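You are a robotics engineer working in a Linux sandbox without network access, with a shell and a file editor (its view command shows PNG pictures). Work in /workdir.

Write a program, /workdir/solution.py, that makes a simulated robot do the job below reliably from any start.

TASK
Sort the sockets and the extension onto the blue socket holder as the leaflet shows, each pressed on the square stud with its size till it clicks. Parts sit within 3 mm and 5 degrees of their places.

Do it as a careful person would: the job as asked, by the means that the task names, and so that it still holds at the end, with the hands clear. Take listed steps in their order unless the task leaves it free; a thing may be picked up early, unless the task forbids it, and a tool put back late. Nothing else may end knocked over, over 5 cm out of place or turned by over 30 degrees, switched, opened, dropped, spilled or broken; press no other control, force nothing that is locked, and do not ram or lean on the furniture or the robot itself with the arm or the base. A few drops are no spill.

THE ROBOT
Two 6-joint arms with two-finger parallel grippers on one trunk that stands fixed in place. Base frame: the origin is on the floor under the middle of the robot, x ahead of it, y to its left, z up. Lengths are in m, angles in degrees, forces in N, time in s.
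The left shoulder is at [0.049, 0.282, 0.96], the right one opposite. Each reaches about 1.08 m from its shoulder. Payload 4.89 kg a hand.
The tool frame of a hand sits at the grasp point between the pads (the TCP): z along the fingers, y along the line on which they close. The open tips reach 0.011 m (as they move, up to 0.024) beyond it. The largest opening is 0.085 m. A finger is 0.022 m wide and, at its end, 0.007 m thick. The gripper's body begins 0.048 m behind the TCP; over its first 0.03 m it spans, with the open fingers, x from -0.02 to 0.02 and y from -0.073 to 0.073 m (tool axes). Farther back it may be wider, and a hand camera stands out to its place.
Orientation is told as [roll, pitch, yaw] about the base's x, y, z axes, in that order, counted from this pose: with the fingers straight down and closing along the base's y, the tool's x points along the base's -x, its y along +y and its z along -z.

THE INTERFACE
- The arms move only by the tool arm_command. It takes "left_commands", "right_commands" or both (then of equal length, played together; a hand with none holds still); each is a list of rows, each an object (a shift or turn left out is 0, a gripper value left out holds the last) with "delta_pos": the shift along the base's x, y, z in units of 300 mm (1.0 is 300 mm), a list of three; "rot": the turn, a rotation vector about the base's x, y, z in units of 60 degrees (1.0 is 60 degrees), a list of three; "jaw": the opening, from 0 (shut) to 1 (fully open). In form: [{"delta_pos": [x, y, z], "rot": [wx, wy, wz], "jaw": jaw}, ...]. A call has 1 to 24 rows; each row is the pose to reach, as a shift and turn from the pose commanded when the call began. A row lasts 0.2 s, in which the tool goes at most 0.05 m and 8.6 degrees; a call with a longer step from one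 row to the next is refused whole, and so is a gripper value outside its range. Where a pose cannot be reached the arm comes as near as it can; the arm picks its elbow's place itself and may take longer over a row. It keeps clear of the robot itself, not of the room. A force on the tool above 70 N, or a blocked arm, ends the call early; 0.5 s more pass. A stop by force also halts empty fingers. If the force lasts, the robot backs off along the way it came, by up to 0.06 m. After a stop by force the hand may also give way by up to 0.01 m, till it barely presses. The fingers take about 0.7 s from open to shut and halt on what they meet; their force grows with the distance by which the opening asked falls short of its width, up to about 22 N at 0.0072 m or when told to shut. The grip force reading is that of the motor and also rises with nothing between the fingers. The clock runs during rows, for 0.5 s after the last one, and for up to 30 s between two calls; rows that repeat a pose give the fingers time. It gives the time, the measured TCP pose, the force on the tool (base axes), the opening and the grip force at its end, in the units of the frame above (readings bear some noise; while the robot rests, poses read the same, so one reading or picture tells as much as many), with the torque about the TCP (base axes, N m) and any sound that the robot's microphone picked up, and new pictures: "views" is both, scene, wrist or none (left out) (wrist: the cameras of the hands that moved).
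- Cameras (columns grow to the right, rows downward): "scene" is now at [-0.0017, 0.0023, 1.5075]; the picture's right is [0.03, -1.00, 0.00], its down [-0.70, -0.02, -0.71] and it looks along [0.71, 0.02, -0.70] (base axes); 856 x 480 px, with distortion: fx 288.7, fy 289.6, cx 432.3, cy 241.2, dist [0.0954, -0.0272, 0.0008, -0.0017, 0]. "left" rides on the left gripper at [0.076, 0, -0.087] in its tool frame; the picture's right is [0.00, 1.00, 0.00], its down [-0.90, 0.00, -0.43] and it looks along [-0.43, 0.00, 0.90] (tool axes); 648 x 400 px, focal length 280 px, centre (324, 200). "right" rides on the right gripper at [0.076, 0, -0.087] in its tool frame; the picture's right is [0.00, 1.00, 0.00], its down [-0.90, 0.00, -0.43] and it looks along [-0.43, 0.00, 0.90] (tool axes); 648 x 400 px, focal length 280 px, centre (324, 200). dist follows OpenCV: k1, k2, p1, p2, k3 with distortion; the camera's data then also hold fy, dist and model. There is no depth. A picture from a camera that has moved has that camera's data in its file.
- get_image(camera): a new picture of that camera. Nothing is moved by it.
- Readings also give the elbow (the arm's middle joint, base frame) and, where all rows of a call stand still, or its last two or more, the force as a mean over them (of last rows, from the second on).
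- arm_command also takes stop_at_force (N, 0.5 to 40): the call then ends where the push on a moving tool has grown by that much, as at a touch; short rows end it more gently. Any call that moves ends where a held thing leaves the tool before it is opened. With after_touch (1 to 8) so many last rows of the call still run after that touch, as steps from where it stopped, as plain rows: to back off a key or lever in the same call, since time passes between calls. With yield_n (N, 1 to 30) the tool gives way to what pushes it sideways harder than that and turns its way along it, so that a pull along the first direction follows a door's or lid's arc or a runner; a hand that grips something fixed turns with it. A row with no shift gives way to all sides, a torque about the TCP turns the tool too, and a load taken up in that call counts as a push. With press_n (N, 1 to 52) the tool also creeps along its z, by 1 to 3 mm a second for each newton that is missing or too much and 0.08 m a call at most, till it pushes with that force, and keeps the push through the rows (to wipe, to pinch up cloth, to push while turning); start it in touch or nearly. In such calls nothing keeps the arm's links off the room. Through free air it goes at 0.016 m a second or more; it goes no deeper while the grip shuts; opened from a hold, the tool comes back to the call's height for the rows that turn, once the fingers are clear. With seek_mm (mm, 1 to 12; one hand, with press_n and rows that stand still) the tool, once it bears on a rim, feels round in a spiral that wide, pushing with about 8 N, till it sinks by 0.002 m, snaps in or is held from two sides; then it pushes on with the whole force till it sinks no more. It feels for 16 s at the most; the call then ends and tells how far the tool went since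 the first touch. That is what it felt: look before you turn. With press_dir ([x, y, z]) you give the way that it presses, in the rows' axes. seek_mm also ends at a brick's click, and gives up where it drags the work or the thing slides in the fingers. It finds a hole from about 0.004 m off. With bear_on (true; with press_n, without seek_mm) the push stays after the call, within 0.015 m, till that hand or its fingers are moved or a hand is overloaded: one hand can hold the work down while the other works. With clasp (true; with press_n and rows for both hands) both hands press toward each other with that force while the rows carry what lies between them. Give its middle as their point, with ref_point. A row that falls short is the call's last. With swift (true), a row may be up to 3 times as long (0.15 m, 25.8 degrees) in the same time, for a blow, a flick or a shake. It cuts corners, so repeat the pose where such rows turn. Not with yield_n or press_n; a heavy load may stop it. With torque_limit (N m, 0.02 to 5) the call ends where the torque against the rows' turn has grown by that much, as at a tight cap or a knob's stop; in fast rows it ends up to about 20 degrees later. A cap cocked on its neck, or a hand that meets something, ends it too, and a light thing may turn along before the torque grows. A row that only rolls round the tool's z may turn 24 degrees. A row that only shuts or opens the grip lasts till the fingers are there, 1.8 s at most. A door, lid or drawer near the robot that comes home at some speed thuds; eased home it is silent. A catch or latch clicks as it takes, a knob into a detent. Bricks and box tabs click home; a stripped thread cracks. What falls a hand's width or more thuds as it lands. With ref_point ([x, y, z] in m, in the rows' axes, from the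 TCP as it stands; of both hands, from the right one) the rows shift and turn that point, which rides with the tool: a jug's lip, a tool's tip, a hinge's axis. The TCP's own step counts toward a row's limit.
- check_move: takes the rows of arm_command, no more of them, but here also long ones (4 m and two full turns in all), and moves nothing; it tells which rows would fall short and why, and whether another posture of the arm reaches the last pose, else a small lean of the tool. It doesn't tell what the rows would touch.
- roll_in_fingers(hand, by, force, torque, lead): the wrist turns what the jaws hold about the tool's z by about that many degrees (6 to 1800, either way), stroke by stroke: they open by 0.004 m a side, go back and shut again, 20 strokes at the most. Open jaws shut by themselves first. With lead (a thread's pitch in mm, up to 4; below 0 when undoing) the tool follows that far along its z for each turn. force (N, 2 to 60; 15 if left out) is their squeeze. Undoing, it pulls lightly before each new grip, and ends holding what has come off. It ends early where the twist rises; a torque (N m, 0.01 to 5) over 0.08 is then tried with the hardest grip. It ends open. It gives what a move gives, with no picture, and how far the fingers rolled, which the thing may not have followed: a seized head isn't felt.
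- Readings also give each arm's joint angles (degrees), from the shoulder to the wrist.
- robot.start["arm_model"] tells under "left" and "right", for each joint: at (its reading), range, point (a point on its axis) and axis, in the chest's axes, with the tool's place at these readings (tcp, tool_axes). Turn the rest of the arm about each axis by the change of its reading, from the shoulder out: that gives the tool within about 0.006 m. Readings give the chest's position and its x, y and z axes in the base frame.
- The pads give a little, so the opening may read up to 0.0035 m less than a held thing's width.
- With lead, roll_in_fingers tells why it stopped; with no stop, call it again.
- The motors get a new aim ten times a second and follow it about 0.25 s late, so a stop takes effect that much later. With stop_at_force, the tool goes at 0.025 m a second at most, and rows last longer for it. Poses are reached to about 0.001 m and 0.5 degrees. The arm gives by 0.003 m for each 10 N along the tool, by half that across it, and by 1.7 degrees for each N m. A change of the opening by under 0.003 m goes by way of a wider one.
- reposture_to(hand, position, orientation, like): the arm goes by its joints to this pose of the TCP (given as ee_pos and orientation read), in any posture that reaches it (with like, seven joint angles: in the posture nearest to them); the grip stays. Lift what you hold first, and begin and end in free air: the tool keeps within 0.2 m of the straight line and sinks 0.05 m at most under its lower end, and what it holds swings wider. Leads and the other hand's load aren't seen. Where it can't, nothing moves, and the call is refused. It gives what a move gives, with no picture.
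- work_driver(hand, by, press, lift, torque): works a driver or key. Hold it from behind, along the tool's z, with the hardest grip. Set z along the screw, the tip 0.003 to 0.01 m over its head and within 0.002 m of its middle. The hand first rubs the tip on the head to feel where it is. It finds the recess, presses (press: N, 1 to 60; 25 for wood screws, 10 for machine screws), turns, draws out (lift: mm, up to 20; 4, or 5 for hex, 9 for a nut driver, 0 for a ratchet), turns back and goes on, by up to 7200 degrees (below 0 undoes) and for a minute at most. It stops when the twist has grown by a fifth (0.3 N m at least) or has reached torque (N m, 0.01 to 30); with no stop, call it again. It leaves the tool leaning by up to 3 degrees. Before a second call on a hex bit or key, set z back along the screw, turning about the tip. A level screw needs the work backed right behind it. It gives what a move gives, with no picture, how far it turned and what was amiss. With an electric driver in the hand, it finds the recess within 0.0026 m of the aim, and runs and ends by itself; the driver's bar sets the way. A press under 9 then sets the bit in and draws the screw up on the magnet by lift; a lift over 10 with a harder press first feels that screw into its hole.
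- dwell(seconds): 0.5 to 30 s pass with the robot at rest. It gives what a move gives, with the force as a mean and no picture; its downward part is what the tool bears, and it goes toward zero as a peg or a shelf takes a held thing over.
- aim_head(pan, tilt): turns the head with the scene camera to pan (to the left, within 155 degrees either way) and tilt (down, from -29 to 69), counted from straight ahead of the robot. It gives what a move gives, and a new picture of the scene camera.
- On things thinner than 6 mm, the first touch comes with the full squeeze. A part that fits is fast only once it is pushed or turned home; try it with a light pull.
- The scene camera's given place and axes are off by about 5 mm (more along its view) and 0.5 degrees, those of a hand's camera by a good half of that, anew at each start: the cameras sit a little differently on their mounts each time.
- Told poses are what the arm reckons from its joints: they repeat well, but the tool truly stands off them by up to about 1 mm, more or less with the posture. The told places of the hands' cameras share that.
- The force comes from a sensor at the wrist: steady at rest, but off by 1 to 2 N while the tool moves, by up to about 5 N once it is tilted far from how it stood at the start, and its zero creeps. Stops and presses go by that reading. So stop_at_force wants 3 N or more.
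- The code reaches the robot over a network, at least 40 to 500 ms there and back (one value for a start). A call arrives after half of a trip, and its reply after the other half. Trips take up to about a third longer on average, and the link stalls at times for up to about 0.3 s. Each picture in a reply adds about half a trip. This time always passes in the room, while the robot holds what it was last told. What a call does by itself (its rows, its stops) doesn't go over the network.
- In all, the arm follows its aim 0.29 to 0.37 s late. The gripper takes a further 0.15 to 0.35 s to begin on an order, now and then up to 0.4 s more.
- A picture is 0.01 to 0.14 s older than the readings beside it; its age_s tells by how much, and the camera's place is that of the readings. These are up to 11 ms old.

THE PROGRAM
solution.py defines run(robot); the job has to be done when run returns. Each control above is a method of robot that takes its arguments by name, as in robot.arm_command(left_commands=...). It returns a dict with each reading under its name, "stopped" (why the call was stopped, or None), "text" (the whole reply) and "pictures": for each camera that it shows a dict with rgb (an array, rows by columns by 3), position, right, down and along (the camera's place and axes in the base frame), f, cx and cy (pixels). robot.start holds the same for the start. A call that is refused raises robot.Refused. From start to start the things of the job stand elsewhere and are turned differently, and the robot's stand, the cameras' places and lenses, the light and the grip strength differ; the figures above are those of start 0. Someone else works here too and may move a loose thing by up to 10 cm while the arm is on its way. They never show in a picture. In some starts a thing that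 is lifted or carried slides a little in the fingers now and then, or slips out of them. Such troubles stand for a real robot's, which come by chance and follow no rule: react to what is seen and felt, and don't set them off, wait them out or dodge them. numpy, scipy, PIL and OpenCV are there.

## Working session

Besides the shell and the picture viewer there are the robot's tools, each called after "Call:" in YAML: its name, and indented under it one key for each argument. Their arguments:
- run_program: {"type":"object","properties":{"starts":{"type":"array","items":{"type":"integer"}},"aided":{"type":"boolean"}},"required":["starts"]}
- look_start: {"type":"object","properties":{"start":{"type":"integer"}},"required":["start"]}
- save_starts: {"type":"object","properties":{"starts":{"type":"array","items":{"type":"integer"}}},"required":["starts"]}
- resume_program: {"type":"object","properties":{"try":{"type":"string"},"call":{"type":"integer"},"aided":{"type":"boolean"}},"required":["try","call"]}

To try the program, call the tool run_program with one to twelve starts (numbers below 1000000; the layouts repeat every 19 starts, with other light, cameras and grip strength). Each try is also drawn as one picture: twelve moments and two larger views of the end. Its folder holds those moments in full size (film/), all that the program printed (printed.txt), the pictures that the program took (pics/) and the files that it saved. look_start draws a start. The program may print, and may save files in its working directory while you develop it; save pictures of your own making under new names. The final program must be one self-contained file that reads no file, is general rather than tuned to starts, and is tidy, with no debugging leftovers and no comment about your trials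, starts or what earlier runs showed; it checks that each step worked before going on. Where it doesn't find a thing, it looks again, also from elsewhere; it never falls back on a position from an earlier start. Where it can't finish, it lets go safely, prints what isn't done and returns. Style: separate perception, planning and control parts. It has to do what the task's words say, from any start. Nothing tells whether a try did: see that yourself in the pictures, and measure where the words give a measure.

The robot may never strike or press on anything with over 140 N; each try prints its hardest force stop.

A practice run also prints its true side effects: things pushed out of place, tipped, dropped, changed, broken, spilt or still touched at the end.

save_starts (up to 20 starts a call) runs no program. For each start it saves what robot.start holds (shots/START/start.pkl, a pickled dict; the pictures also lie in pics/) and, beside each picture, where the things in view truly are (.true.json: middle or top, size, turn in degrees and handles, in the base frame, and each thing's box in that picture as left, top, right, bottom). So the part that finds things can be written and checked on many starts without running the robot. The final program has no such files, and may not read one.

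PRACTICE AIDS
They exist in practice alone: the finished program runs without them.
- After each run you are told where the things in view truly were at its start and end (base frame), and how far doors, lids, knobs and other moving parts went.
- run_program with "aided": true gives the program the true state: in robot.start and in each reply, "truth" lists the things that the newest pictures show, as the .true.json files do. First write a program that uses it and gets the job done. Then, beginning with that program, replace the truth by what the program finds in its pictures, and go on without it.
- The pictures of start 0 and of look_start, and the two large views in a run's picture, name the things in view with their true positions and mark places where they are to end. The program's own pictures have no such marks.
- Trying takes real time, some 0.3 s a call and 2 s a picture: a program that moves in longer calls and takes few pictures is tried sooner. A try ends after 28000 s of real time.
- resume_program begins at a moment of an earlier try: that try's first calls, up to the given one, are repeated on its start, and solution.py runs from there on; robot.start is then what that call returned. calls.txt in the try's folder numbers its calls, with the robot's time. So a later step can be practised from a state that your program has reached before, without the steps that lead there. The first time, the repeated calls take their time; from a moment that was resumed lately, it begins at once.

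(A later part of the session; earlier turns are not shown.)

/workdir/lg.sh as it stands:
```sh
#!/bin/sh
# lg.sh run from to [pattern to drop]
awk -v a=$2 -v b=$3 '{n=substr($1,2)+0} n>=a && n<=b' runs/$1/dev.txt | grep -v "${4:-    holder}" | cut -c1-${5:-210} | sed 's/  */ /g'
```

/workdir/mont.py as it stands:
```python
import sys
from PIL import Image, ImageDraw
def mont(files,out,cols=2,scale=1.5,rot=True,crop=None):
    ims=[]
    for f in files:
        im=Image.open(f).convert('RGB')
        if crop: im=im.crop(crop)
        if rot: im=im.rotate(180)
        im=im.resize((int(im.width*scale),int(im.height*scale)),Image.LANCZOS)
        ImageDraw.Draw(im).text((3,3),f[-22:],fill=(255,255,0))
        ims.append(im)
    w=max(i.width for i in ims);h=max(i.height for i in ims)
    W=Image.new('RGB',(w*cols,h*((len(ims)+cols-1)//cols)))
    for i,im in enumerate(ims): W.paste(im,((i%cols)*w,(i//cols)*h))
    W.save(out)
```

```bash
cd /workdir && ./lg.sh 021_start60 125 260 'holder' 200; echo; ./lg.sh 021_start57 455 495 'xxxx' 200; echo; ./lg.sh 021_start70 178 215 'holder' 200
```

```text
[126] grip [16.1 0.4 54.1] 20.7 -40.8 q 0.82 w 0.0279 
[129] TRY 47.6 depth 4.3 off [-0. 0.]
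[130] PRESS snap True [ 0.2 -0.1 0.6]
[133] standing (([ 2.1, 1.9, -1.1]), (-0.3)) 0.71
[135] standing (([ 1.8, 1.4, -0.4]), (0.3)) 0.81
[137] standing (([ 0.4, 0.1, -0. ]), (24.8)) 0.83
[137] deep socket 21 plan right tilt 38 yaw 55.0 foot [27.1 0. 48.4] cost 7.2 spot None at [1037.4 -273.9 739.4]
[142] standing None 0.47
[142] !! deep socket 21: it isn't between the fingers
[149] IDENTIFY deep socket 21 at [1037.4 -273.9 739.4] -> 0.6 (([1036.4, -274.8, 739.1]), 'tip', 0, 'hd', 0)
[151] standing (([ 1.3, 1.2, -0.2]), (24.8)) 0.81
[151] deep socket 21 plan right tilt 38 yaw 55.0 foot [27.1 0. 48.4] cost 13.2 spot None at [1037.7 -273.7 739. ]
[156] standing None 0.33
[156] !! deep socket 21: it isn't between the fingers
[163] IDENTIFY deep socket 21 at [1037.7 -273.7 739. ] -> 0.79 (([1037. , -274.8, 739.1]), 'tip', 0, 'hd', 0)
[165] standing (([0.5, 1.1, 0.1]), (25.4)) 0.85
[165] deep socket 21 plan right tilt 38 yaw 55.0 foot [27.1 0. 48.4] cost 19.2 spot None at [1037.5 -273.7 739.2]
[170] standing None 0.33
[170] !! deep socket 21: it isn't between the fingers
[177] IDENTIFY deep socket 21 at [1037.5 -273.7 739.2] -> 0.79 (([1036.7, -274.8, 739.1]), 'tip', 0, 'hd', 0)
[179] standing (([0.9, 1. , 0.1]), (24.7)) 0.79
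[179] deep socket 21 plan right tilt 38 yaw 55.0 foot [27.1 0. 48.4] cost 25.2 spot None at [1037.6 -273.8 739.2]
[184] standing None 0.43
[184] !! deep socket 21: it isn't between the fingers
[191] IDENTIFY deep socket 21 at [1037.6 -273.8 739.2] -> 0.59 (([1036.4, -274.9, 739.1]), 'tip', 0, 'hd', 0)
[199] likely 4 [([1037.3, -274.7]), ([1037.5, -274.9]), ([1037.1, -274.9])]
[205] IDENTIFY deep socket 21 at [1037.3 -274.7 778. ] -> 0.61 (([1037.1, -275. , 739.1]), 'tip', 0, 'hd', 0)
[212] IDENTIFY deep socket 21 at [1037.5 -274.9 777.8] -> 0.81 (([1036.8, -275. , 739.1]), 'tip', 0, 'hd', 0)
[214] standing (([1. , 0.6, 0.2]), (26.1)) 0.86
[214] deep socket 21 plan right tilt 38 yaw 30.0 foot [27.1 0. 48.4] cost 28.2 spot None at [1037.8 -274.3 739.4]
[219] standing None 0.32
[219] !! deep socket 21: it isn't between the fingers
[226] IDENTIFY deep socket 21 at [1037.8 -274.3 739.4] -> 0.81 (([1036.4, -275. , 739.1]), 'tip', 0, 'hd', 0)
[228] standing (([1.3, 1.3, 0.4]), (25.3)) 0.89
[228] deep socket 21 plan right tilt 38 yaw 55.0 foot [27.1 0. 48.4] cost 31.2 spot None at [1037.7 -273.7 739.6]
[233] standing None 0.47
[233] !! deep socket 21: it isn't between the fingers
[240] IDENTIFY deep socket 21 at [1037.7 -273.7 739.6] -> 0.56 (([1036.8, -274.9, 739.1]), 'tip', 0, 'hd', 0)
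[248] likely 4 [([1037.3, -274.9]), ([1037.4, -274.9]), ([1037.3, -274.9])]
[254] IDENTIFY deep socket 21 at [1037.3 -274.9 778.3] -> 0.59 (([1037. , -275.2, 739.1]), 'tip', 0, 'hd', 0)

[456] holder [809.7 116.3 740.1] 174.01 0.87
[456] standing (([ 0.7, 0.2, -1.1]), (-1.5)) 0.57
[457] holder [809.8 116.2 740. ] 174.01 0.87
[457] standing (([-0.4, -0.4, 0.3]), (29.8)) 0.68
[458] holder [809.7 116.3 739.9] 174.03 0.89
[458] standing (([ 0. , -0.1, -0.3]), (29.9)) 0.72
[459] holder [809.7 116.3 740. ] 174.04 0.88
[459] standing None 0.54
[461] holder [809.9 116.3 740. ] 174.0 0.78
[461] holder [809.9 116.3 740. ] 174.0 0.77
[461] holder [809.9 116.3 740. ] 174.0 0.77
[461] standing (([-0. , -0.1, -0.2]), (0.0)) 0.96
[462] holder [809.8 116.4 740.1] 174.0 0.77
[462] holder [809.8 116.4 740.1] 174.0 0.77
[462] holder [809.8 116.4 740.1] 174.0 0.76
[462] standing (([0. , 0. , 1.8]), (0.8)) 0.84
[463] holder [809.9 116.3 740. ] 174.01 0.76
[463] holder [809.9 116.3 740. ] 174.01 0.77
[463] holder [809.9 116.3 740. ] 174.01 0.76
[463] standing (([ 3.2, 1. , -1. ]), (-0.3)) 0.72
[465] holder [810. 116.1 739.9] 173.99 0.83
[465] holder [810. 116.1 739.9] 173.98 0.83
[465] holder [809.9 116.1 739.9] 173.98 0.81
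[465] standing None 0.25
[467] holder [809.8 116.3 740. ] 173.98 0.96
[467] standing (([ 2.6, 2.2, -0.9]), (10.9)) 0.71
[469] holder [809.9 116.3 740.3] 173.98 0.84
[469] holder [809.9 116.3 740.3] 173.98 0.84
[469] holder [809.9 116.3 740.3] 173.98 0.84
[469] standing (([ 3.6, 1.8, -2.3]), (-1.4)) 0.83
[469] !! socket 10: it isn't seen on its stud
[476] holder [810.6 116.6 739.6] 174.14 0.94
[476] IDENTIFY socket 10 at [943.8 127.3 756.5] -> 0.57 (([945.4, 128.9, 756.2]), 'tip', 0, 'hd', 0)
[476] PRESSTOP ('left', (-15.0), 10) (([945.4, 128.9, 756.2]), 'tip', 0, 'hd', 0)
[483] holder [810.9 116.7 739.4] 174.12 0.96
[483] standing (([-0.3, 0.2, 0.4]), (-0.7)) 0.82
[484] holder [810.8 116.7 739.4] 174.13 0.96
[484] standing (([-0.1, 0.1, 0.1]), (-29.2)) 0.89
[485] holder [810.8 116.6 739.3] 174.13 0.96
[485] standing (([0.1, 0.1, 0.7]), (-28.6)) 0.69
[486] holder [810.8 116.6 739.3] 174.13 0.96
[486] standing None 0.0
[488] holder [810.7 117.3 739.4] 174.12 0.87
[488] standing (([-0.3, -0. , 0.4]), (-29.1)) 0.83
[489] holder [810.7 117.3 739.5] 174.13 0.86
[489] standing (([-0. , -0.1, 0. ]), (-0.4)) 0.89
[490] holder [810.7 117.3 739.5] 174.13 0.86
[490] standing (([ 0.1, -0.1, 0.1]), (0.1)) 0.82
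[491] holder [810.7 117.3 739.5] 174.13 0.87
[491] standing None 0.08
[493] holder [810.7 117.7 739.7] 174.13 0.81
[493] holder [810.7 117.7 739.7] 174.13 0.79
[493] holder [810.7 117.7 739.7] 174.13 0.79
[493] standing (([ 0. , -0.1, -0.4]), (29.1)) 0.93
[495] !! All parts are on their studs.

[180] TRY 26.2 depth 3.9 off [ 0.1 -0.3]
[181] PRESS snap True [ 0.8 -0.4 -5.9]
[184] standing (([ 0.2, 0.1, -0.7]), (27.9)) 0.82
[186] standing (([ 0.4, -1. , 0. ]), (29.7)) 0.92
[186] socket 12 plan left tilt 0 yaw -5.0 foot [ 0. 0. 31.3] cost 0.5 spot None at [673.4 134. 740.1]
[190] standing None 0.1
[190] !! socket 12: it isn't between the fingers
[197] IDENTIFY socket 12 at [673.4 134. 740.1] -> 0.72 (([624.5, 112.2, 739.6]), 'tip', 0, 'hd', 0)
[204] IDENTIFY socket 12 at [624.5 112.2 758.6] -> 0.81 (([624.5, 111.9, 739.6]), 'tip', 0, 'hd', 0)
[206] standing (([-0.1, 0.1, -0.3]), (24.7)) 0.88
[206] socket 12 plan left tilt 0 yaw -40.0 foot [ 0. 0. 31.3] cost 0.6 spot None at [624.4 112. 739.3]
[211] standing (([-0.3, 0.3, 0.3]), (1.1)) 0.79
[212] grasp w 0.0227
[213] grip [ 0.5 -0.3 30.5] 0.4 -65.9 q 0.83 w 0.0227 
[213] route h 75 len 225
[215] grip [ 0.9 -1.1 30.3] 0.3 -65.6 q 0.88 w 0.0227 
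[215] route h 75 len 1
```

```bash
cd /workdir && cat src/30_parts.py; cat pv.py; cat lg.sh
```

```text
# ---- the parts ------------------------------------------------------------------------

GOOD_FIT = 0.55      # share of a part's edges that a fit has to meet


def sighting(tints, likeness, kind, feet):
    """How much a view shows this kind of part at each of these feet, and how well it sees there."""
    view = tints.view
    toward = view.position - feet
    facing = heading(toward)[:, None]
    distance = np.linalg.norm(toward, axis=1)
    slant = np.hypot(toward[:, 0], toward[:, 1]) / distance

    def on_ring(image, radius, heights, angles):
        points = feet[:, None, None] + radius * spokes(facing + angles)[:, None] + np.array(heights)[:, None, None] * UP
        return sample(image, view.project(points)).reshape(len(feet), -1)

    front, all_round = np.linspace(-70, 70, 7), np.arange(0, 360, 45)
    band = on_ring(likeness, kind.radius, (0.006, 0.010, 0.014), front).mean(1)
    if kind.colour in HUES:
        beside = np.hstack([on_ring(likeness, kind.radius + 0.005, (0.003,), front * 1.3),
                            on_ring(likeness, kind.radius, (0.024,), front[1:-1])])
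        score = np.clip((band - 0.8 * beside.mean(1)) / 0.7, 0, None)
    else:
        brightness = on_ring(tints.brightness, kind.radius, (0.010,), front).mean(1)
        score = np.clip(2 * band - 1, 0, 1) * np.clip(brightness / 0.4, 0, 1)
    if kind.corners == 6:
        hollow = np.median(on_ring(tints.brightness, 0.32 * kind.flats, (kind.height,), all_round), 1)
        rim = np.maximum(*(on_ring(tints.brightness, kind.top_radius + beyond, (kind.height,), all_round)
                           for beyond in (-0.002, 0.003)))
        contrast = np.log((np.percentile(rim, 20, axis=1) + 0.1) / (hollow + 0.1))
        score *= (0.25 if kind.colour in HUES else 0) + 0.75 * np.tanh(np.maximum(contrast, 0) / 0.6)
    shown = on_ring(tints.clear, kind.radius, (0.003, kind.height), front[::3]).min(1)
    return score, shown * np.clip((0.50 - distance) / 0.2, 0, 1) * np.clip((slant - 0.12) / 0.2, 0, 1)


def part_scores(looks, kind, feet):
    """The views' joint evidence for this kind of part at each of these feet, and its weight."""
    total, weight = np.zeros(len(feet)), np.zeros(len(feet))
    for tints in looks if len(feet) else ():
        score, seen = sighting(tints, tints.likeness(kind.colour), kind, feet)
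        total += score * seen
        weight += seen
    return total / (weight + 0.25), weight


def likely_feet(looks, kind, grid):
    """The feet of the grid at which some view shows the band's colour, or for a white band a dark top."""
    total, weight = np.zeros(len(grid)), np.zeros(len(grid))
    for tints in looks:
        toward = tints.view.position - grid
        near = np.flatnonzero(np.linalg.norm(toward, axis=1) < 0.5)
        if not len(near):
            continue
        if kind.colour in HUES:
            image = cv2.blur(tints.likeness(kind.colour), (5, 3))
            pixels = tints.view.project(grid[near] + 0.8 * kind.radius * unit(toward[near] * (1, 1, 0)) + 0.01 * UP)
        else:
            dark = np.clip(2 - tints.brightness / 0.25, 0, 1)
            image = np.maximum(cv2.blur(dark, (5, 5)) - cv2.blur(dark, (61, 61)), 0)
            pixels = tints.view.project(grid[near] + kind.height * UP)
        seen = sample(tints.clear, pixels)
        total[near] += seen * sample(image, pixels)
        weight[near] += seen
    return grid[total > 0.3 * weight + 0.01]


def find_part(looks, kind, grid):
    """The best few places for this kind of part on the grid of feet: (score, foot), the best first."""
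    feet = likely_feet(looks, kind, grid)
    scores, _ = part_scores(looks, kind, feet)
    places = []
    while len(places) < 3 and len(feet) and scores.max() > 0.15:
        foot = feet[scores.argmax()]
        close = foot + level_grid(*[np.arange(-3, 4) * 0.001] * 2, 0.0).reshape(-1, 3)
        fine, _ = part_scores(looks, kind, close)
        places.append((fine.max(), close[fine.argmax()]))
        scores[np.linalg.norm(feet - foot, axis=1) < 0.02] = 0
    return sorted(places, key=lambda place: -place[0])


def find_standing(looks, bench, kinds, area):
    """Where parts of these kinds stand on the bench in this area, clear of the other known ones: {kind: foot}."""
    grid = area_grid(area, 0.003, bench.height).reshape(-1, 3)
    grid = grid[bench.off_holder(grid) > 0.005]
    places = [(score, kind, foot) for kind in kinds for score, foot in find_part(looks, kind, grid)]
    others, feet = [part.foot for kind, part in bench.loose.items() if kind not in kinds], {}
    for score, kind, foot in sorted(places, key=lambda place: -place[0]):
        if score > 0.33 and kind not in feet and all(apart(foot, other) > 0.018 for other in (*others, *feet.values())):
            feet[kind] = foot
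    return feet


def part_edges(kind, facing):
    """A part's edges in its own frame, seen from this heading.

    Gives points, the directions along and out of the edge at each, and how far each can be trusted.
    """
    rows, top = [], kind.height * UP
    half_side = kind.flats / 2 * np.tan(np.pi / kind.corners)
    for angle in (np.arange(kind.corners) + (0.5 if kind.corners == 6 else 0)) * 360 / kind.corners:
        out, along = spokes(angle), spokes(angle + 90)
        rows += [(top + kind.flats / 2 * out + share * half_side * along, along, out, 1.0)
                 for share in (-0.6, -0.2, 0.2, 0.6)]
    if kind.corners == 6:
        rows += [(top + kind.top_radius * spokes(angle), spokes(angle + 90), spokes(angle), 1.0)
                 for angle in facing + np.arange(0, 360, 12)]
    arcs = [(z, kind.radius + BAND_THICKNESS, 0.35) for z in BAND]
    arcs += [(z, radius, 0.6) for z, radius in EXTENSION_STEPS if kind.corners == 4]
    for z, radius, trust in arcs:
        rows += [(radius * spokes(angle) + z * UP, spokes(angle + 90), UP, trust)
                 for angle in facing + np.linspace(-65, 65, 9)]
    return [np.array(column) for column in zip(*rows)]


def edges_seen(view, kind, part):
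    return part_edges(kind, heading(part.local(view.position)))


def match_outline(view, kind, guess, span):
    """The shift within span and the turn at which a part's edges lie best on the picture's."""
    shade = np.log(cv2.GaussianBlur(view.rgb, (0, 0), 0.7) + 20)
    shifts = level_grid(*[np.arange(-span, span + 1e-6, 0.0005)] * 2, 0.0).reshape(-1, 1, 3)
    best_score, best = -1.0, guess
    for turn in np.arange(0, 360 / kind.corners, 5.0):
        part = replace(guess, yaw=guess.yaw + turn)
        points, along, outward, _ = edges_seen(view, kind, part)
        world = part.points(points)
        _, normals = edge_directions(view, world, along @ part.axes.T, outward @ part.axes.T)
        pixels = view.project(world + shifts)
        steps = np.linalg.norm(sample(shade, pixels + normals) - sample(shade, pixels - normals), axis=2)
        scores = np.sqrt(np.minimum(steps, 0.8)).mean(1)
        if scores.max() > best_score:
            best_score, best = scores.max(), replace(part, foot=part.foot + shifts[scores.argmax(), 0])
    return best


def fit_part(views, kind, guess, spread, reaches=(2.5, 2, 1.5)):
    """Fit a part to the edges in these views; gives it and the share of its edges that were met.

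    spread tells how far its foot (three values), its heading and its lean (two) may be from the guess.
    """
    def placed(state):
        return Frame(state[:3], state[3], np.r_[state[4:], 0.0])

    def gaps(state):
        part = placed(state)
        return np.concatenate([weight * ((view.project(part.points(points)) - pixels) * normals).sum(1)
                               for view, (points, pixels, normals, weight) in zip(views, found)])

    state = start = np.r_[guess.foot, guess.yaw, guess.lean[:2]]
    for reach in reaches:
        part, found, distinct = placed(state), [], []
        for view in views:
            points, along, outward, trust = edges_seen(view, kind, part)
            pixels, normals, strength = find_edges(view, part.points(points), along @ part.axes.T,
                                                   outward @ part.axes.T, reach)
            found.append((points, pixels, normals, trust * np.clip(strength / 5 - 0.2, 0, 1)))
            distinct += list(strength > 5.5)
        state = settle(gaps, state, start, np.array(spread), 0.2)
    weights = np.concatenate([weight for *_, weight in found])
    return placed(state), np.mean((np.abs(gaps(state)) < 0.6 * weights) & distinct)


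def measure_standing(view, kind, guess, span=0.006):
    """The exact place and heading of a part that stands within span of the guess; None if it isn't there."""
    part, share = fit_part([view], kind, match_outline(view, kind, guess, span), (0.003, 0.003, 0.002, 10, 0.01, 0.01))
    return replace(part, lean=np.zeros(3)) if share >= GOOD_FIT else None


def measure_held(view, kind, expected, closing):
    """Where a held part is, which may have slid down or swung about the closing line; None if unclear."""
    best_share, best = 0.0, None
    spread = (0.003, 0.003, 0.003, 10, 4, 4)
    for slide, swing in [(0, 0)] + [(s, w) for s in (0, 0.005, 0.010, 0.016) for w in (0, -8, 8, -18, 18)]:
        guess = replace(expected, lean=expected.lean + swing * closing)
        guess.foot = expected.points(kind.height * UP) - guess.axes @ (kind.height * UP) - slide * UP
        if best is not None:
            guess = match_outline(view, kind, guess, 0.006)
        part, share = fit_part([view], kind, guess, spread)
        if best is None or share > best_share:
            best_share, best = share, part
        if best_share >= GOOD_FIT + 0.15:
            break
    return best if best_share >= GOOD_FIT else None


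def band_denies(views, bench, kind, part):
    """Whether the band of a part that is here on the wood has the colour of another part of like shape."""
    if bench.off_holder(part.middle(kind)) < 0.01:
        return False
    shares = {other.colour: 0.0 for other in LEAFLET_ORDER
              if other.height == kind.height and abs(other.radius - kind.radius) < 0.003 and other.colour in HUES}
    for view in views:
        tints, facing = Tints(view, bench.height), heading(part.local(view.position)) + np.linspace(-60, 60, 13)
        pixels = view.project(part.points(ring(kind.radius, (0.006, 0.010, 0.014), facing)))
        for colour in shares:
            shares[colour] += sample(tints.likeness(colour), pixels).mean() / len(views)
    return max(shares.values()) > 0.3 and max(shares, key=shares.get) != kind.colour
# pv.py run scale cols call [call...]  -> pics/m.png ; shows the pictures of these get_image calls
import sys,glob,os
from mont import mont
def pic(run,call):
    calls=[int(l.split()[0]) for l in open(f'runs/{run}/calls.txt') if 'get_image' in l or 'aim_head' in l]
    files=sorted(glob.glob(f'runs/{run}/pics/*.png'),key=lambda f:int(os.path.basename(f).split('_')[0]))[3:]
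    return files[max(i for i,c in enumerate(calls) if c<=call)]
if __name__=='__main__':
    run=sys.argv[1]; F=[pic(run,int(c)) for c in sys.argv[4:]]; print([f[-14:] for f in F])
    mont(F,'pics/m.png',cols=int(sys.argv[3]),scale=float(sys.argv[2]),rot=False)
#!/bin/sh
# lg.sh run from to [pattern to drop]
awk -v a=$2 -v b=$3 '{n=substr($1,2)+0} n>=a && n<=b' runs/$1/dev.txt | grep -v "${4:-    holder}" | cut -c1-${5:-210} | sed 's/  */ /g'
```

```bash
cd /workdir && python pv.py 021_start60 1.0 2 137 142 156 219
```

```text
['/164_right.png', '/170_right.png', '/186_right.png', '/255_right.png']
```

View /workdir/pics/m.png

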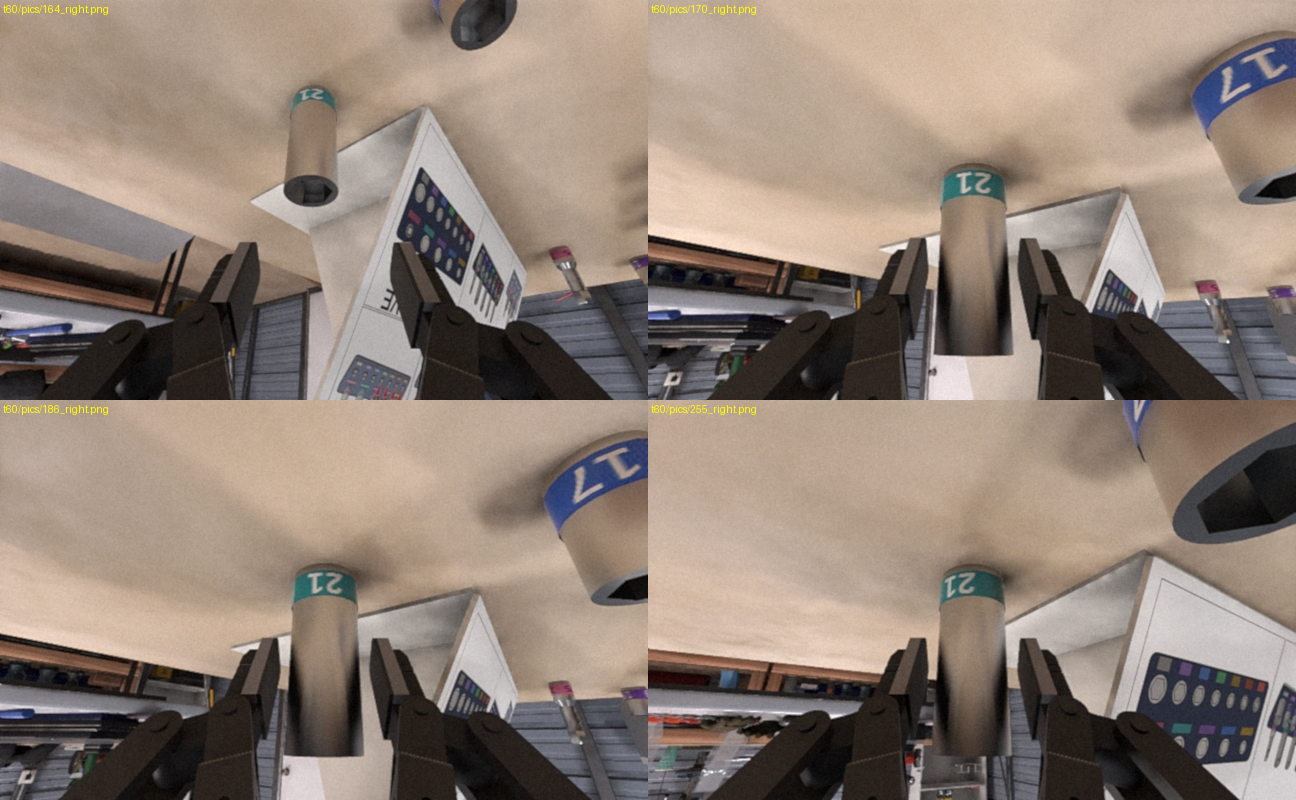

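```bash
cd /workdir && grep -h -A6 -E "(deep socket [0-9]+|extension) plan (left|right) tilt (30|38)" runs/01[5-9]*/dev.txt runs/02*/dev.txt | grep -E "plan|standing|grip " | cut -c1-150 | sed 's/  */ /g' | head -70; grep -n "edges_seen\|part_edges\|fit_part\|match_outline\|measure_standing" src/*.py
```

```text
[192] deep socket 21 plan right tilt 30 yaw 50.0 foot [22. 0. 51.9] cost 6.6 spot None at [1036.6 -275.2 739.5]
[197] standing (([ 0.2, 0.2, -0. ]), (-1.4)) 0.78
[199] grip [21.3 -0. 52. ] 29.7 24.9 q 0.72 w 0.0305 
[239] deep socket 21 plan right tilt 30 yaw 50.0 foot [22. 0. 51.9] cost 6.7 spot None at [1036.8 -275.2 739.6]
[243] standing (([ 0.2, 0.4, -0.1]), (-0.8)) 0.74
[245] grip [21.7 0. 52.1] 29.9 26.8 q 0.78 w 0.0305 
[247] grip [21.7 0.3 52. ] 29.6 26.6 q 0.72 w 0.0305 
[2154] deep socket 17 plan left tilt 38 yaw -5.0 foot [27.1 0. 48.8] cost 5.0 spot None at [704.7 121.6 757.8]
[2159] standing (([ 4.4, 4.1, -0.1]), (-1.6)) 0.6
[2161] grip [24.2 0.9 52.2] 36.5 -94.9 q 0.65 w 0.0253 
[2165] grip [24.2 0.9 52.2] 36.5 -94.9 q 0.33 w 0.0253 
[85] deep socket 17 plan left tilt 30 yaw -35.0 foot [22. 0. 52.2] cost 5.4 spot None at [ 776.2 -263.2 739.7]
[90] standing (([ 0.2, -0.5, 0.2]), (-1.7)) 0.75
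[92] grip [20.8 -0.6 52. ] 30.0 -114.4 q 0.81 w 0.0251 
[260] deep socket 19 plan left tilt 30 yaw -5.0 foot [22. 0. 52.1] cost 5.0 spot None at [1014.9 188.7 740. ]
[265] standing (([ 0.4, 0.1, -0.4]), (0.9)) 0.9
[267] grip [20.9 0.3 53.3] 30.2 -13.2 q 0.82 w 0.0277 
[269] grip [21. 0. 52.5] 30.4 -12.9 q 0.76 w 0.0277 
[272] grip [21.3 -0. 52.6] 30.3 -12.7 q 0.79 w 0.0277 
[248] deep socket 21 plan right tilt 30 yaw 50.0 foot [22. 0. 51.9] cost 6.7 spot None at [1037.2 -274.2 740.4]
[253] standing (([-2.3, -2.3, 0.3]), (8.4)) 0.76
[255] grip [24.7 0.4 50.4] 30.3 20.9 q 0.83 w 0.0303 
[257] grip [24.4 0.1 50.4] 30.5 24.2 q 0.15 w 0.0303 
[74] deep socket 17 plan left tilt 30 yaw -35.0 foot [22. 0. 52.2] cost 5.4 spot None at [ 777.7 -261.1 739.7]
[79] standing (([0.1, 0.5, 0.2]), (-2.2)) 0.81
[81] grip [21.7 -0.2 52. ] 29.8 -53.9 q 0.72 w 0.0252 
[84] grip [22.6 -0.5 51.3] 30.0 -53.6 q 0.81 w 0.0252 
[87] grip [22.6 -0.9 52. ] 29.9 -53.4 q 0.78 w 0.0252 
[153] deep socket 21 plan right tilt 30 yaw 50.0 foot [22. 0. 51.9] cost 6.7 spot None at [1036.6 -275. 741.1]
[157] standing (([0.2, 0.5, 0. ]), (1.4)) 0.69
[159] grip [21.5 0.3 51.7] 30.1 25.5 q 0.71 w 0.0303 
[161] grip [21.2 0.9 51.4] 30.0 21.6 q 0.22 w 0.0303 
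[201] deep socket 21 plan right tilt 30 yaw 50.0 foot [22. 0. 51.9] cost 6.7 spot None at [1036.4 -274.2 740.9]
[205] standing (([0. , 0.5, 0.2]), (-0.5)) 0.74
[207] grip [21.7 0.6 51.4] 29.9 -36.0 q 0.76 w 0.0303 
[209] grip [21.5 -0.2 51.8] 30.1 -35.7 q 0.82 w 0.0303 
[137] deep socket 21 plan right tilt 38 yaw 55.0 foot [27.1 0. 48.4] cost 7.2 spot None at [1037.4 -273.9 739.4]
[142] standing None 0.47
[151] standing (([ 1.3, 1.2, -0.2]), (24.8)) 0.81
[151] deep socket 21 plan right tilt 38 yaw 55.0 foot [27.1 0. 48.4] cost 13.2 spot None at [1037.7 -273.7 739. ]
[156] standing None 0.33
[165] standing (([0.5, 1.1, 0.1]), (25.4)) 0.85
[165] deep socket 21 plan right tilt 38 yaw 55.0 foot [27.1 0. 48.4] cost 19.2 spot None at [1037.5 -273.7 739.2]
[170] standing None 0.33
[179] standing (([0.9, 1. , 0.1]), (24.7)) 0.79
[179] deep socket 21 plan right tilt 38 yaw 55.0 foot [27.1 0. 48.4] cost 25.2 spot None at [1037.6 -273.8 739.2]
[184] standing None 0.43
[214] deep socket 21 plan right tilt 38 yaw 30.0 foot [27.1 0. 48.4] cost 28.2 spot None at [1037.8 -274.3 739.4]
[219] standing None 0.32
[228] standing (([1.3, 1.3, 0.4]), (25.3)) 0.89
[228] deep socket 21 plan right tilt 38 yaw 55.0 foot [27.1 0. 48.4] cost 31.2 spot None at [1037.7 -273.7 739.6]
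[233] standing None 0.47
[603] deep socket 21 plan right tilt 38 yaw 30.0 foot [27.1 0. 48.4] cost 36.1 spot [ 0.7 -0.2 0.7] at [1038.1 -273.8 739.5]
[607] standing None 0.36
[616] standing (([-0. , 0.9, 0.3]), (25.7)) 0.86
[616] deep socket 21 plan right tilt 38 yaw 55.0 foot [27.1 0. 48.4] cost 38.1 spot [ 0.7 -0.2 0.7] at [1037.3 -273.9 739.6]
[621] standing None 0.38
[630] standing (([ 0.2, -0. , 1. ]), (25.5)) 0.71
[630] deep socket 21 plan right tilt 38 yaw 5.0 foot [27.1 0. 48.4] cost 33.9 spot [ 0.7 -0.2 0.7] at [1036.8 -275. 740.3]
[635] standing None 0.43
[658] standing (([1.2, 0.7, 0.1]), (25.5)) 0.88
[658] deep socket 21 plan right tilt 38 yaw 30.0 foot [27.1 0. 48.4] cost 41.6 spot [ 0.7 -0.2 0.7] at [1037.9 -274.1 739.4]
[663] standing None 0.39
[725] deep socket 21 plan right tilt 38 yaw 5.0 foot [27.1 0. 48.4] cost 41.2 spot [ 0.7 -0.2 0.7] at [1037.1 -274.8 740.1]
[729] standing None 0.46
src/30_parts.py:96:def part_edges(kind, facing):
src/30_parts.py:118:def edges_seen(view, kind, part):
src/30_parts.py:119:    return part_edges(kind, heading(part.local(view.position)))
src/30_parts.py:122:def match_outline(view, kind, guess, span):
src/30_parts.py:129:        points, along, outward, _ = edges_seen(view, kind, part)
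src/30_parts.py:140:def fit_part(views, kind, guess, spread, reaches=(2.5, 2, 1.5)):
src/30_parts.py:157:            points, along, outward, trust = edges_seen(view, kind, part)
src/30_parts.py:167:def measure_standing(view, kind, guess, span=0.006):
src/30_parts.py:169:    part, share = fit_part([view], kind, match_outline(view, kind, guess, span), (0.003, 0.003, 0.002, 10, 0.01, 0.01))
src/30_parts.py:181:            guess = match_outline(view, kind, guess, 0.006)
src/30_parts.py:182:        part, share = fit_part([view], kind, guess, spread)
src/35_fallen.py:213:        guess = match_outline(min(views, key=lambda view: apart(view.position, part.foot)), kind, part, 0.002)
src/35_fallen.py:214:        fitted, share = fit_part(views, kind, guess, (0.002, 0.002, 0.002, 10, 3, 3))
src/60_job.py:155:            part = measure_standing(view, kind, seat)
src/60_job.py:198:            part = measure_standing(view, kind, guess)
src/60_job.py:224:        part = measure_standing(arm.look(), kind, part, 0.004)
```

```bash
cd /workdir && cat src/35_fallen.py; sed -n 1,130p src/20_view.py
```

```text
# ---- a part that may have fallen any way ----------------------------------------------

EDGE_BLURS = (3.0, 1.6, 0.8)     # in pixels, from the first rough search to the last fine one
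GOOD_MATCH = 0.33


def edge_field(view):
    """The picture's edges, as vectors at twice the angle of each one's direction and about 1 long."""
    shade = np.log(cv2.GaussianBlur(view.rgb, (0, 0), 0.9) + 25)
    dy, dx = np.gradient(shade, axis=(0, 1))
    field = np.stack([(dy * dy - dx * dx).sum(2), -2 * (dx * dy).sum(2)], -1)
    steepness = np.sqrt((dx * dx + dy * dy).sum(2, keepdims=True))
    nearby = cv2.dilate(steepness, np.ones((3, 3)))[..., None]
    return field / (nearby ** 2 + 0.045 ** 2)


def label_outline(bench, kind):
    middle, size = label_of(kind)
    return bench.holder.points(rectangle_edges(middle, np.add(size, 0.003), PLATE_TOP, 0.002)[0])


def holder_marks(bench):
    """The things on the holder that have edges of their own: labels, studs and the plate's four sides."""
    corners = np.array([(1, 1, 0), (1, -1, 0), (-1, -1, 0), (-1, 1, 0), (1, 1, 0)]) * (*HOLDER_SIZE, 0) / 2
    sides = [np.r_[corners[i:i + 2], corners[i:i + 2] + PLATE_TOP * UP] for i in range(4)]
    studs = [ring(0.0095, (PLATE_TOP, STUD_TOP - 0.003)) + (*kind.stud, 0) for kind in LEAFLET_ORDER]
    labels = [label_outline(bench, kind) for kind in LEAFLET_ORDER]
    return labels + [bench.holder.points(mark) for mark in sides + studs]


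@lru_cache(maxsize=None)
def round_edges(kind):
    """The edges that a part shows to a camera on its x side, however it is turned about its own axis.

    Gives points from its middle, the direction along the edge at each, and whether each shows
    with the side (first column), the top (second) or the foot (third) toward the camera.
    """
    front, back, round_about = np.linspace(-72, 72, 5), np.linspace(108, 252, 5), np.arange(0, 360, 45)
    side, top, foot = np.eye(3)
    crown = kind.top_radius if kind.corners == 6 else 0.006
    arcs = [(z, kind.radius + BAND_THICKNESS, 0.75 * front, side) for z in BAND]
    arcs += [(0.0, kind.radius - 0.0002, front, side + foot), (0.0, kind.radius - 0.0002, back, foot),
             (kind.height, crown, front, side + top), (kind.height, crown, back, top), (0.0, 0.0072, round_about, foot)]
    if kind.corners == 6:
        arcs.append((kind.height, 0.525 * kind.flats, round_about, top))
    rows = [(radius * spokes(angle) + z * UP, spokes(angle + 90), shown)
            for z, radius, angles, shown in arcs for angle in angles]
    rows += [((0.0, sign * kind.width_at(z) / 2, z), UP, side) for sign in (1, -1)
             for z in np.linspace(0.005, kind.height - (0.003 if kind.corners == 6 else 0.017), 7)]
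    points, along, shown = (np.array(column, np.float32) for column in zip(*rows))
    return points - np.float32(kind.height / 2 * UP), along, shown


class Evidence:
    """What one view tells of a part of this kind, beyond what the things on the map explain."""

    def __init__(self, view, bench, kind):
        self.view, self.kind = view, kind
        self.clear = view.clear(bench.outlines(kind), margin=2)
        self.unmarked = view.clear(holder_marks(bench), margin=1)
        self.colour = self.band_colour(bench) * self.clear
        edges = edge_field(view) * (self.clear * (0.35 + 0.65 * self.unmarked))[..., None]
        self.edges = {blur: cv2.GaussianBlur(edges, (0, 0), blur) * np.hypot(1, blur / 1.3) for blur in EDGE_BLURS}
        paper = [leaflet.points(leaflet_face([-0.5, 0.5], [[0], [1]])).reshape(-1, 3) for leaflet in bench.leaflets]
        off_paper = 0.25 + 0.75 * view.clear(paper, margin=1)
        strange = cv2.blur(np.linalg.norm(edges, axis=2) * self.unmarked * off_paper, (21, 21))
        coloured = cv2.blur(self.colour * off_paper, (13, 13))
        self.patches = np.minimum(strange / 0.15, 1) * (0.25 + np.minimum(coloured / 0.3, 0.75))

    def band_colour(self, bench):
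        """Where the view has the band's colour, other than on the holder's labels and its plate."""
        view, colour, tints = self.view, self.kind.colour, Tints(self.view, bench.height)
        if colour not in HUES:
            return tints.whiteness * self.unmarked
        plate = bench.holder.points(rectangle_edges((0, 0), np.add(HOLDER_SIZE, 0.01), PLATE_TOP, 0.002)[0])
        off_plate = view.clear([plate], margin=1)
        likeness = np.maximum(tints.likeness(colour), tints.likeness(colour, HUES_ON_PLATE) * (1 - off_plate))
        if colour == "blue":
            likeness *= np.clip((tints.coolness - 0.8) / 0.3, 0.1 + 0.9 * off_plate, 1)
        alike = [other for other, hue in HUES.items() if abs(wrap(hue - HUES[colour])) < 42]
        labels = [label_outline(bench, kind) for kind in LEAFLET_ORDER if kind.colour in alike]
        return likeness * view.clear(labels, margin=1)

    def weight(self, middles):
        nearness = np.clip((0.50 - np.linalg.norm(middles - self.view.position, axis=-1)) / 0.3, 0, 1)
        return nearness * sample(self.clear, self.view.project(middles))

    def scores(self, middles, axes, blur):
        """How well the part matches with its middle at these places and its top these ways."""
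        view, kind = self.view, self.kind
        toward = unit(view.position - middles)
        rise = (toward * axes).sum(1, keepdims=True)
        near = unit(toward - rise * axes + 1e-9)
        frames = np.stack([near, np.cross(axes, near), axes], 1)

        def pixels(local):
            return view.project(middles[:, None] + local @ frames)

        def colour_at(heights):
            local = ring(kind.radius, np.array(heights) - kind.height / 2, np.linspace(-55, 55, 4))
            return sample(self.colour, pixels(local)).mean(1)

        points, along, shown = round_edges(kind)
        at = pixels(points)
        dx, dy = np.moveaxis(unit(pixels(points + 1e-4 * along) - at + 1e-12), -1, 0)
        found = sample(self.edges[blur], at)
        agreement = np.minimum(found[..., 0] * (dx * dx - dy * dy) + found[..., 1] * 2 * dx * dy, 1)
        facing = np.clip(np.hstack([1.5 * np.sqrt(1 - rise ** 2) - 0.2, 3 * rise - 0.5, -3 * rise - 0.5]), 0, 1)
        weights = np.minimum(facing @ shown.T, 1)
        outline = (weights * agreement).sum(1) / (weights * (0.5 + 0.5 * sample(self.clear, at))).sum(1)
        band = colour_at((0.006, 0.0135)) - 0.5 * colour_at((0.024,))
        return outline * (1.2 + 0.8 * np.clip(band / 0.5, 0, 1))


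def joint_scores(looks, middles, axes, blur=EDGE_BLURS[-1]):
    weights = [look.weight(middles) for look in looks]
    return sum(weight * look.scores(middles, axes, blur) for weight, look in zip(weights, looks)) / (sum(weights) + 0.3)


def hang_below_middle(kind, axes):
    """How far a part with its top these ways reaches below its middle."""
    aslant, rise = np.hypot(axes[:, 0], axes[:, 1]), kind.height / 2 * axes[:, 2]
    return np.maximum(kind.radius * aslant + rise, kind.top_radius * aslant - rise)


def plausibility(bench, kind, middles, axes):
    """From 1 for a part that rests on something to 0 for one that floats or lies within other things."""
    level = spokes(heading(axes) + 90)
    frames = np.stack([level, np.cross(axes, level), axes], 1)
    points = middles[:, None] + (kind.skin - kind.height / 2 * UP) @ frames
    loose = {other: part for other, part in bench.loose.items() if other != kind}
    others = replace(bench, loose=loose, paper_margin=-0.006)
    rests = np.clip(2 - np.maximum(-others.room(points, kind), others.room(points)) / 0.004, 0, 1)
    raised = np.maximum(points, (-np.inf, -np.inf, bench.height + 0.01))
    propped = replace(others, paper_margin=0.005).room(raised) < 0.005
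    steady = np.clip(np.maximum(2 - np.abs(axes[:, 2]) / 0.12, 2 - np.hypot(axes[:, 0], axes[:, 1]) / 0.08), 0.5, 1)
    return rests * np.maximum(steady, 0.9 * propped) * (1 - 0.35 * bench.in_clutter(middles[:, None]))


def first_guesses(looks, bench, place, reach, random):
    """Middles and axes of parts that rest anyhow within reach of this place, or lean on their own stud."""
    kind, count = looks[0].kind, int(1.2e7 * reach ** 2)
    middles = place + random.uniform(-reach, reach, (count, 3))
    level, anyhow, upright = (1, 1, 0.02), (1, 1, 1), (1, 1, 200)
    axes = unit(random.normal(0, 1, (count, 3)) * random.choice([level, level, anyhow, upright], count))
    rest = random.choice([PLATE_TOP, PLATE_TOP, SEAT, STUD_TOP, 0.0], count) * (bench.off_holder(middles) < 0.005)
    middles[:, 2] = bench.height + rest + hang_below_middle(kind, axes)
    along = middles + np.array([-0.35, 0.0, 0.5])[:, None, None] * kind.height * axes
    keen = np.argsort(-sum(sample(look.patches, look.view.project(along)).sum(0) for look in looks))[:count // 3]
    leaning = unit(UP + random.normal(0, 0.07, (200, 3)))
    return np.r_[middles[keen], bench.seat(kind).foot + kind.height / 2 * leaning], np.r_[axes[keen], leaning]


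def match_part(looks, bench, place, reach):
    """The score and the frame of the part that best matches these views within reach of this place."""
    random, kind = np.random.default_rng(0), looks[0].kind
    looks = sorted(looks, key=lambda look: -look.weight(place[None])[0])[:5]
    middles, axes = first_guesses(looks, bench, place, reach, random)
    for blur, spread, kept in zip(np.repeat(EDGE_BLURS, 4), np.geomspace(0.003, 0.0003, 12), np.geomspace(200, 12, 12)):
        scores = joint_scores(looks, middles, axes, blur)
        best = np.argsort(-scores)[:int(8 * kept)]
        scores[best] *= plausibility(bench, kind, middles[best], axes[best])
        best = best[np.argsort(-scores[best])]
        cells = np.round(np.hstack([middles[best] / (3 * spread), axes[best] / (100 * spread)]))
        best = best[np.sort(np.unique(cells, axis=0, return_index=True)[1])[:int(kept)]]
        score, middle, axis = scores[best[0]], middles[best[0]], axes[best[0]]
        parents = random.choice(best, 700)
        flipped = np.where(random.random((700, 1)) < 0.1, -1, 1)
        turned = unit(axes[parents] + random.normal(0, 1.2 * spread / kind.height, (700, 3)))
        swung = random.uniform(-0.6, 0.6, (700, 1)) * kind.height * (axes[parents] - turned)
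        middles = np.r_[middles[best], middles[parents] + swung + random.normal(0, 0.5 * spread, (700, 3))]
        axes = np.r_[axes[best], flipped * turned]
    return score, Frame.along(middle - kind.height / 2 * axis, axis)


def likely_places(views, bench, kind, area):
    """The places in this area that are worth a close look for a part, the best first."""
    looks = [Evidence(view, bench, kind) for view in views]
    grid = np.array([area_grid(area, 0.006, bench.height + z) for z in (0.015, 0.030, 0.045)]).reshape(-1, 3)
    weights = [look.weight(grid) for look in looks]
    odd = sum(weight * sample(look.patches, look.view.project(grid)) for weight, look in zip(weights, looks))
    odd *= (bench.room(grid[:, None], kind) > -0.005) / (sum(weights) + 0.6)
    odd *= 1 - 0.6 * bench.in_clutter(grid[:, None])
    matches = []
    while len(matches) < 8 and odd.max() > 0.05:
        place = grid[odd.argmax()]
        odd[apart(grid, place) < 0.035] = 0
        matches.append(match_part(looks, bench, place, 0.012 + kind.height / 3))
    return [part.middle(kind) for score, part in sorted(matches, key=lambda match: -match[0]) if score > 0.12]


def at_rest(kind, part, bench):
    """A found part's frame, made exact where it can only be standing upright or lying on the bench."""
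    middle, axis = part.middle(kind), part.axes[:, 2]
    spot = np.r_[middle[:2], bench.height]
    if middle[2] > bench.height + hang_below_middle(kind, axis[None])[0] + 0.005:
        return Frame(middle - kind.height / 2 * UP, part.yaw) if part.tipped < 2 else part
    if abs(part.tipped - 93) < 10:
        part = Frame.lying(kind, spot, heading(axis))
        drooping = Frame.along(part.foot + 0.001 * UP, unit(spokes(heading(axis)) - 0.1 * UP))
        return part if kind.corners == 6 else drooping
    if part.tipped > 170:
        return Frame.along(spot + kind.height * UP, -UP)
    return Frame(spot) if part.tipped < 8 else part


def identify(views, bench, kind, place):
    """How a part stands or lies near this place, by close views from several sides: the score and its frame."""
    score, part = match_part([Evidence(view, bench, kind) for view in views], bench, place, 0.06)
    if part.tipped < 40:
        guess = match_outline(min(views, key=lambda view: apart(view.position, part.foot)), kind, part, 0.002)
        fitted, share = fit_part(views, kind, guess, (0.002, 0.002, 0.002, 10, 3, 3))
        score, part = (max(score, share - 0.3), fitted) if share > GOOD_FIT + 0.1 else (0.75 * score, part)
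    return score / (2 if band_denies(views, bench, kind, part) else 1), at_rest(kind, part, bench)


# ======================================================================================
# Perception
# ======================================================================================

class View:
    """A picture with its camera. mount is the shift and turn by which the camera truly sits otherwise."""

    def __init__(self, picture, mount=np.zeros(6), opening=None):
        self.rgb = np.asarray(picture["rgb"], np.float32)
        self.light = (self.rgb / 255) ** 2.2
        u, _, vt = np.linalg.svd(np.array([picture[k] for k in ("right", "down", "along")], float))
        self.told_axes, self.told_position = u @ vt, np.array(picture["position"], float)
        self.focal = np.array([picture["f"], picture.get("fy") or picture["f"]])
        self.centre = np.array([picture["cx"], picture["cy"]])
        self.distortion = picture.get("dist")
        self.opening = opening
        self.remount(mount)

    def remount(self, mount):
        self.position = self.told_position + mount[:3] @ self.told_axes
        self.axes = Rotation.from_rotvec(mount[3:]).as_matrix() @ self.told_axes

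    def project(self, points):
        local = (points - self.position) @ self.axes.T
        flat = local[..., :2] / np.maximum(local[..., 2:], 0.005)
        if self.distortion is not None:
            k1, k2, p1, p2, k3 = self.distortion
            flat = np.clip(flat, -1.7, 1.7)
            x, y = flat[..., 0], flat[..., 1]
            r = np.minimum(x * x + y * y, 3.0)
            gain = 1 + r * (k1 + r * (k2 + r * k3))
            flat = np.stack([x * gain + 2 * p1 * x * y + p2 * (r + 2 * x * x),
                             y * gain + 2 * p2 * x * y + p1 * (r + 2 * y * y)], -1)
        return flat * self.focal + self.centre

    def clear(self, hidden=(), margin=3):
        """A mask of the pixels that neither the hand nor one of the hidden point sets covers."""
        mask = np.ones(self.rgb.shape[:2], np.uint8)
        shapes = list(hidden)
        if self.opening is not None:
            tool_axes = self.told_axes.T @ CAMERA_AXES_IN_TOOL
            shapes += [self.told_position + (block.reshape(-1, 3) - CAMERA_IN_TOOL) @ tool_axes.T
                       for block in hand_blocks(self.opening)[:-3]]
        for points in shapes:
            if ((points - self.position) @ self.axes[2]).max() > 0.02:
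                outline = np.clip(self.project(points), -3000, 3000).round().astype(np.int32)
                cv2.fillConvexPoly(mask, cv2.convexHull(outline), 0)
        kernel = np.ones((2 * margin + 1,) * 2, np.uint8)
        return cv2.erode(mask, kernel, borderValue=0).astype(np.float32)


def sample(image, pixels, quality=cv2.INTER_LINEAR):
    """An image's values at these pixel places; zero beyond its border."""
    shape = pixels.shape[:-1]
    count = int(np.prod(shape))
    grid = np.full(((count // 1024 + 1) * 1024, 2), -9.0, np.float32)
    grid[:count] = pixels.reshape(-1, 2) - 0.5
    values = cv2.remap(image, grid.reshape(-1, 1024, 2), None, quality)
    return values.reshape((len(grid),) + image.shape[2:])[:count].reshape(shape + image.shape[2:])


def level_grid(xs, ys, z):
    x, y = np.meshgrid(xs, ys, indexing="ij")
    return np.stack([x, y, np.full_like(x, z)], -1)


def area_grid(area, cell, z):
    return level_grid(*[np.arange(low, high, cell) for low, high in area], z)


def area_round(place, reach):
    return [(middle - reach, middle + reach) for middle in place[:2]]


class Tints:
    """A view's colours, measured against the bench's so that the light's cast drops out."""

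    def __init__(self, view, bench):
        self.view, self.clear = view, view.clear()
        (x0, x1), (y0, y1) = WORK_AREA
        grid = level_grid(np.arange(x0 + 0.1, x1 - 0.15, 0.005), np.arange(y0 + 0.2, y1 - 0.2, 0.005), bench)
        pixels = view.project(grid).reshape(-1, 2)
        colours = sample(view.rgb, pixels[sample(self.clear, pixels) > 0.99])
        if len(colours) < 20:
            colours = view.rgb.reshape(-1, 3)
        woodiness = colours[:, 0] - colours[:, 2] + 0.15 * colours[:, 1]
        wood = np.median(colours[woodiness >= np.percentile(woodiness, 65)], 0)
        relative = cv2.GaussianBlur(view.rgb, (0, 0), 0.7) / np.maximum(wood, 1)
        logs = np.log(relative + 0.05)
        self.brightness = relative.max(2)
        self.chroma = logs[..., [0, 2]] - logs[..., [1]]
        self.hue = heading(self.chroma)
        self.coolness = self.chroma[..., 1] - self.chroma[..., 0]
        self.vivid = np.clip((np.linalg.norm(self.chroma, axis=2) - 0.12) / 0.2, 0, 1)

    @property
    def whiteness(self):
        """How much each pixel looks like white paper, from 0 to 1."""
        cool = np.clip(np.minimum(self.coolness - 0.04, 0.6 - self.coolness) / 0.1, 0, 1)
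        return cool * np.clip((self.brightness - 0.35) / 0.3, 0, 1)

    def likeness(self, colour, hues=HUES):
        """How much each pixel has this colour, from 0 to 1."""
        if colour not in hues:
            return 1 - self.vivid
        return self.vivid * np.clip(2 - np.abs(wrap(self.hue - hues[colour])) / 13, 0, 1)


def edge_directions(view, points, along, outward):
    """The directions along and across modelled edges in the picture."""
    pixels = view.project(points)
    tangents = unit(view.project(points + 1e-4 * along) - pixels + 1e-12)
    normals = tangents[:, ::-1] * (1, -1)
    inward = ((view.project(points + 1e-4 * outward) - pixels) * normals).sum(1) < 0
    return tangents, np.where(inward[:, None], -normals, normals)


def find_edges(view, points, along, outward, reach, first=False):
    """Search across modelled edges for the real ones.

    Gives the pixels found, the edges' normals in the picture and each edge's strength. Where first
    is set, the first clear edge from outside counts, elsewhere the strongest.
    """
    pixels = view.project(points)
    tangents, normals = edge_directions(view, points, along, outward)
    steps = np.arange(-reach, reach + 0.01, 0.25)
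    lines = pixels[:, None] + steps[:, None] * normals[:, None]
    light = np.mean([sample(view.light, lines + side * tangents[:, None], cv2.INTER_CUBIC) for side in (-1, 0, 1)], 0)
```

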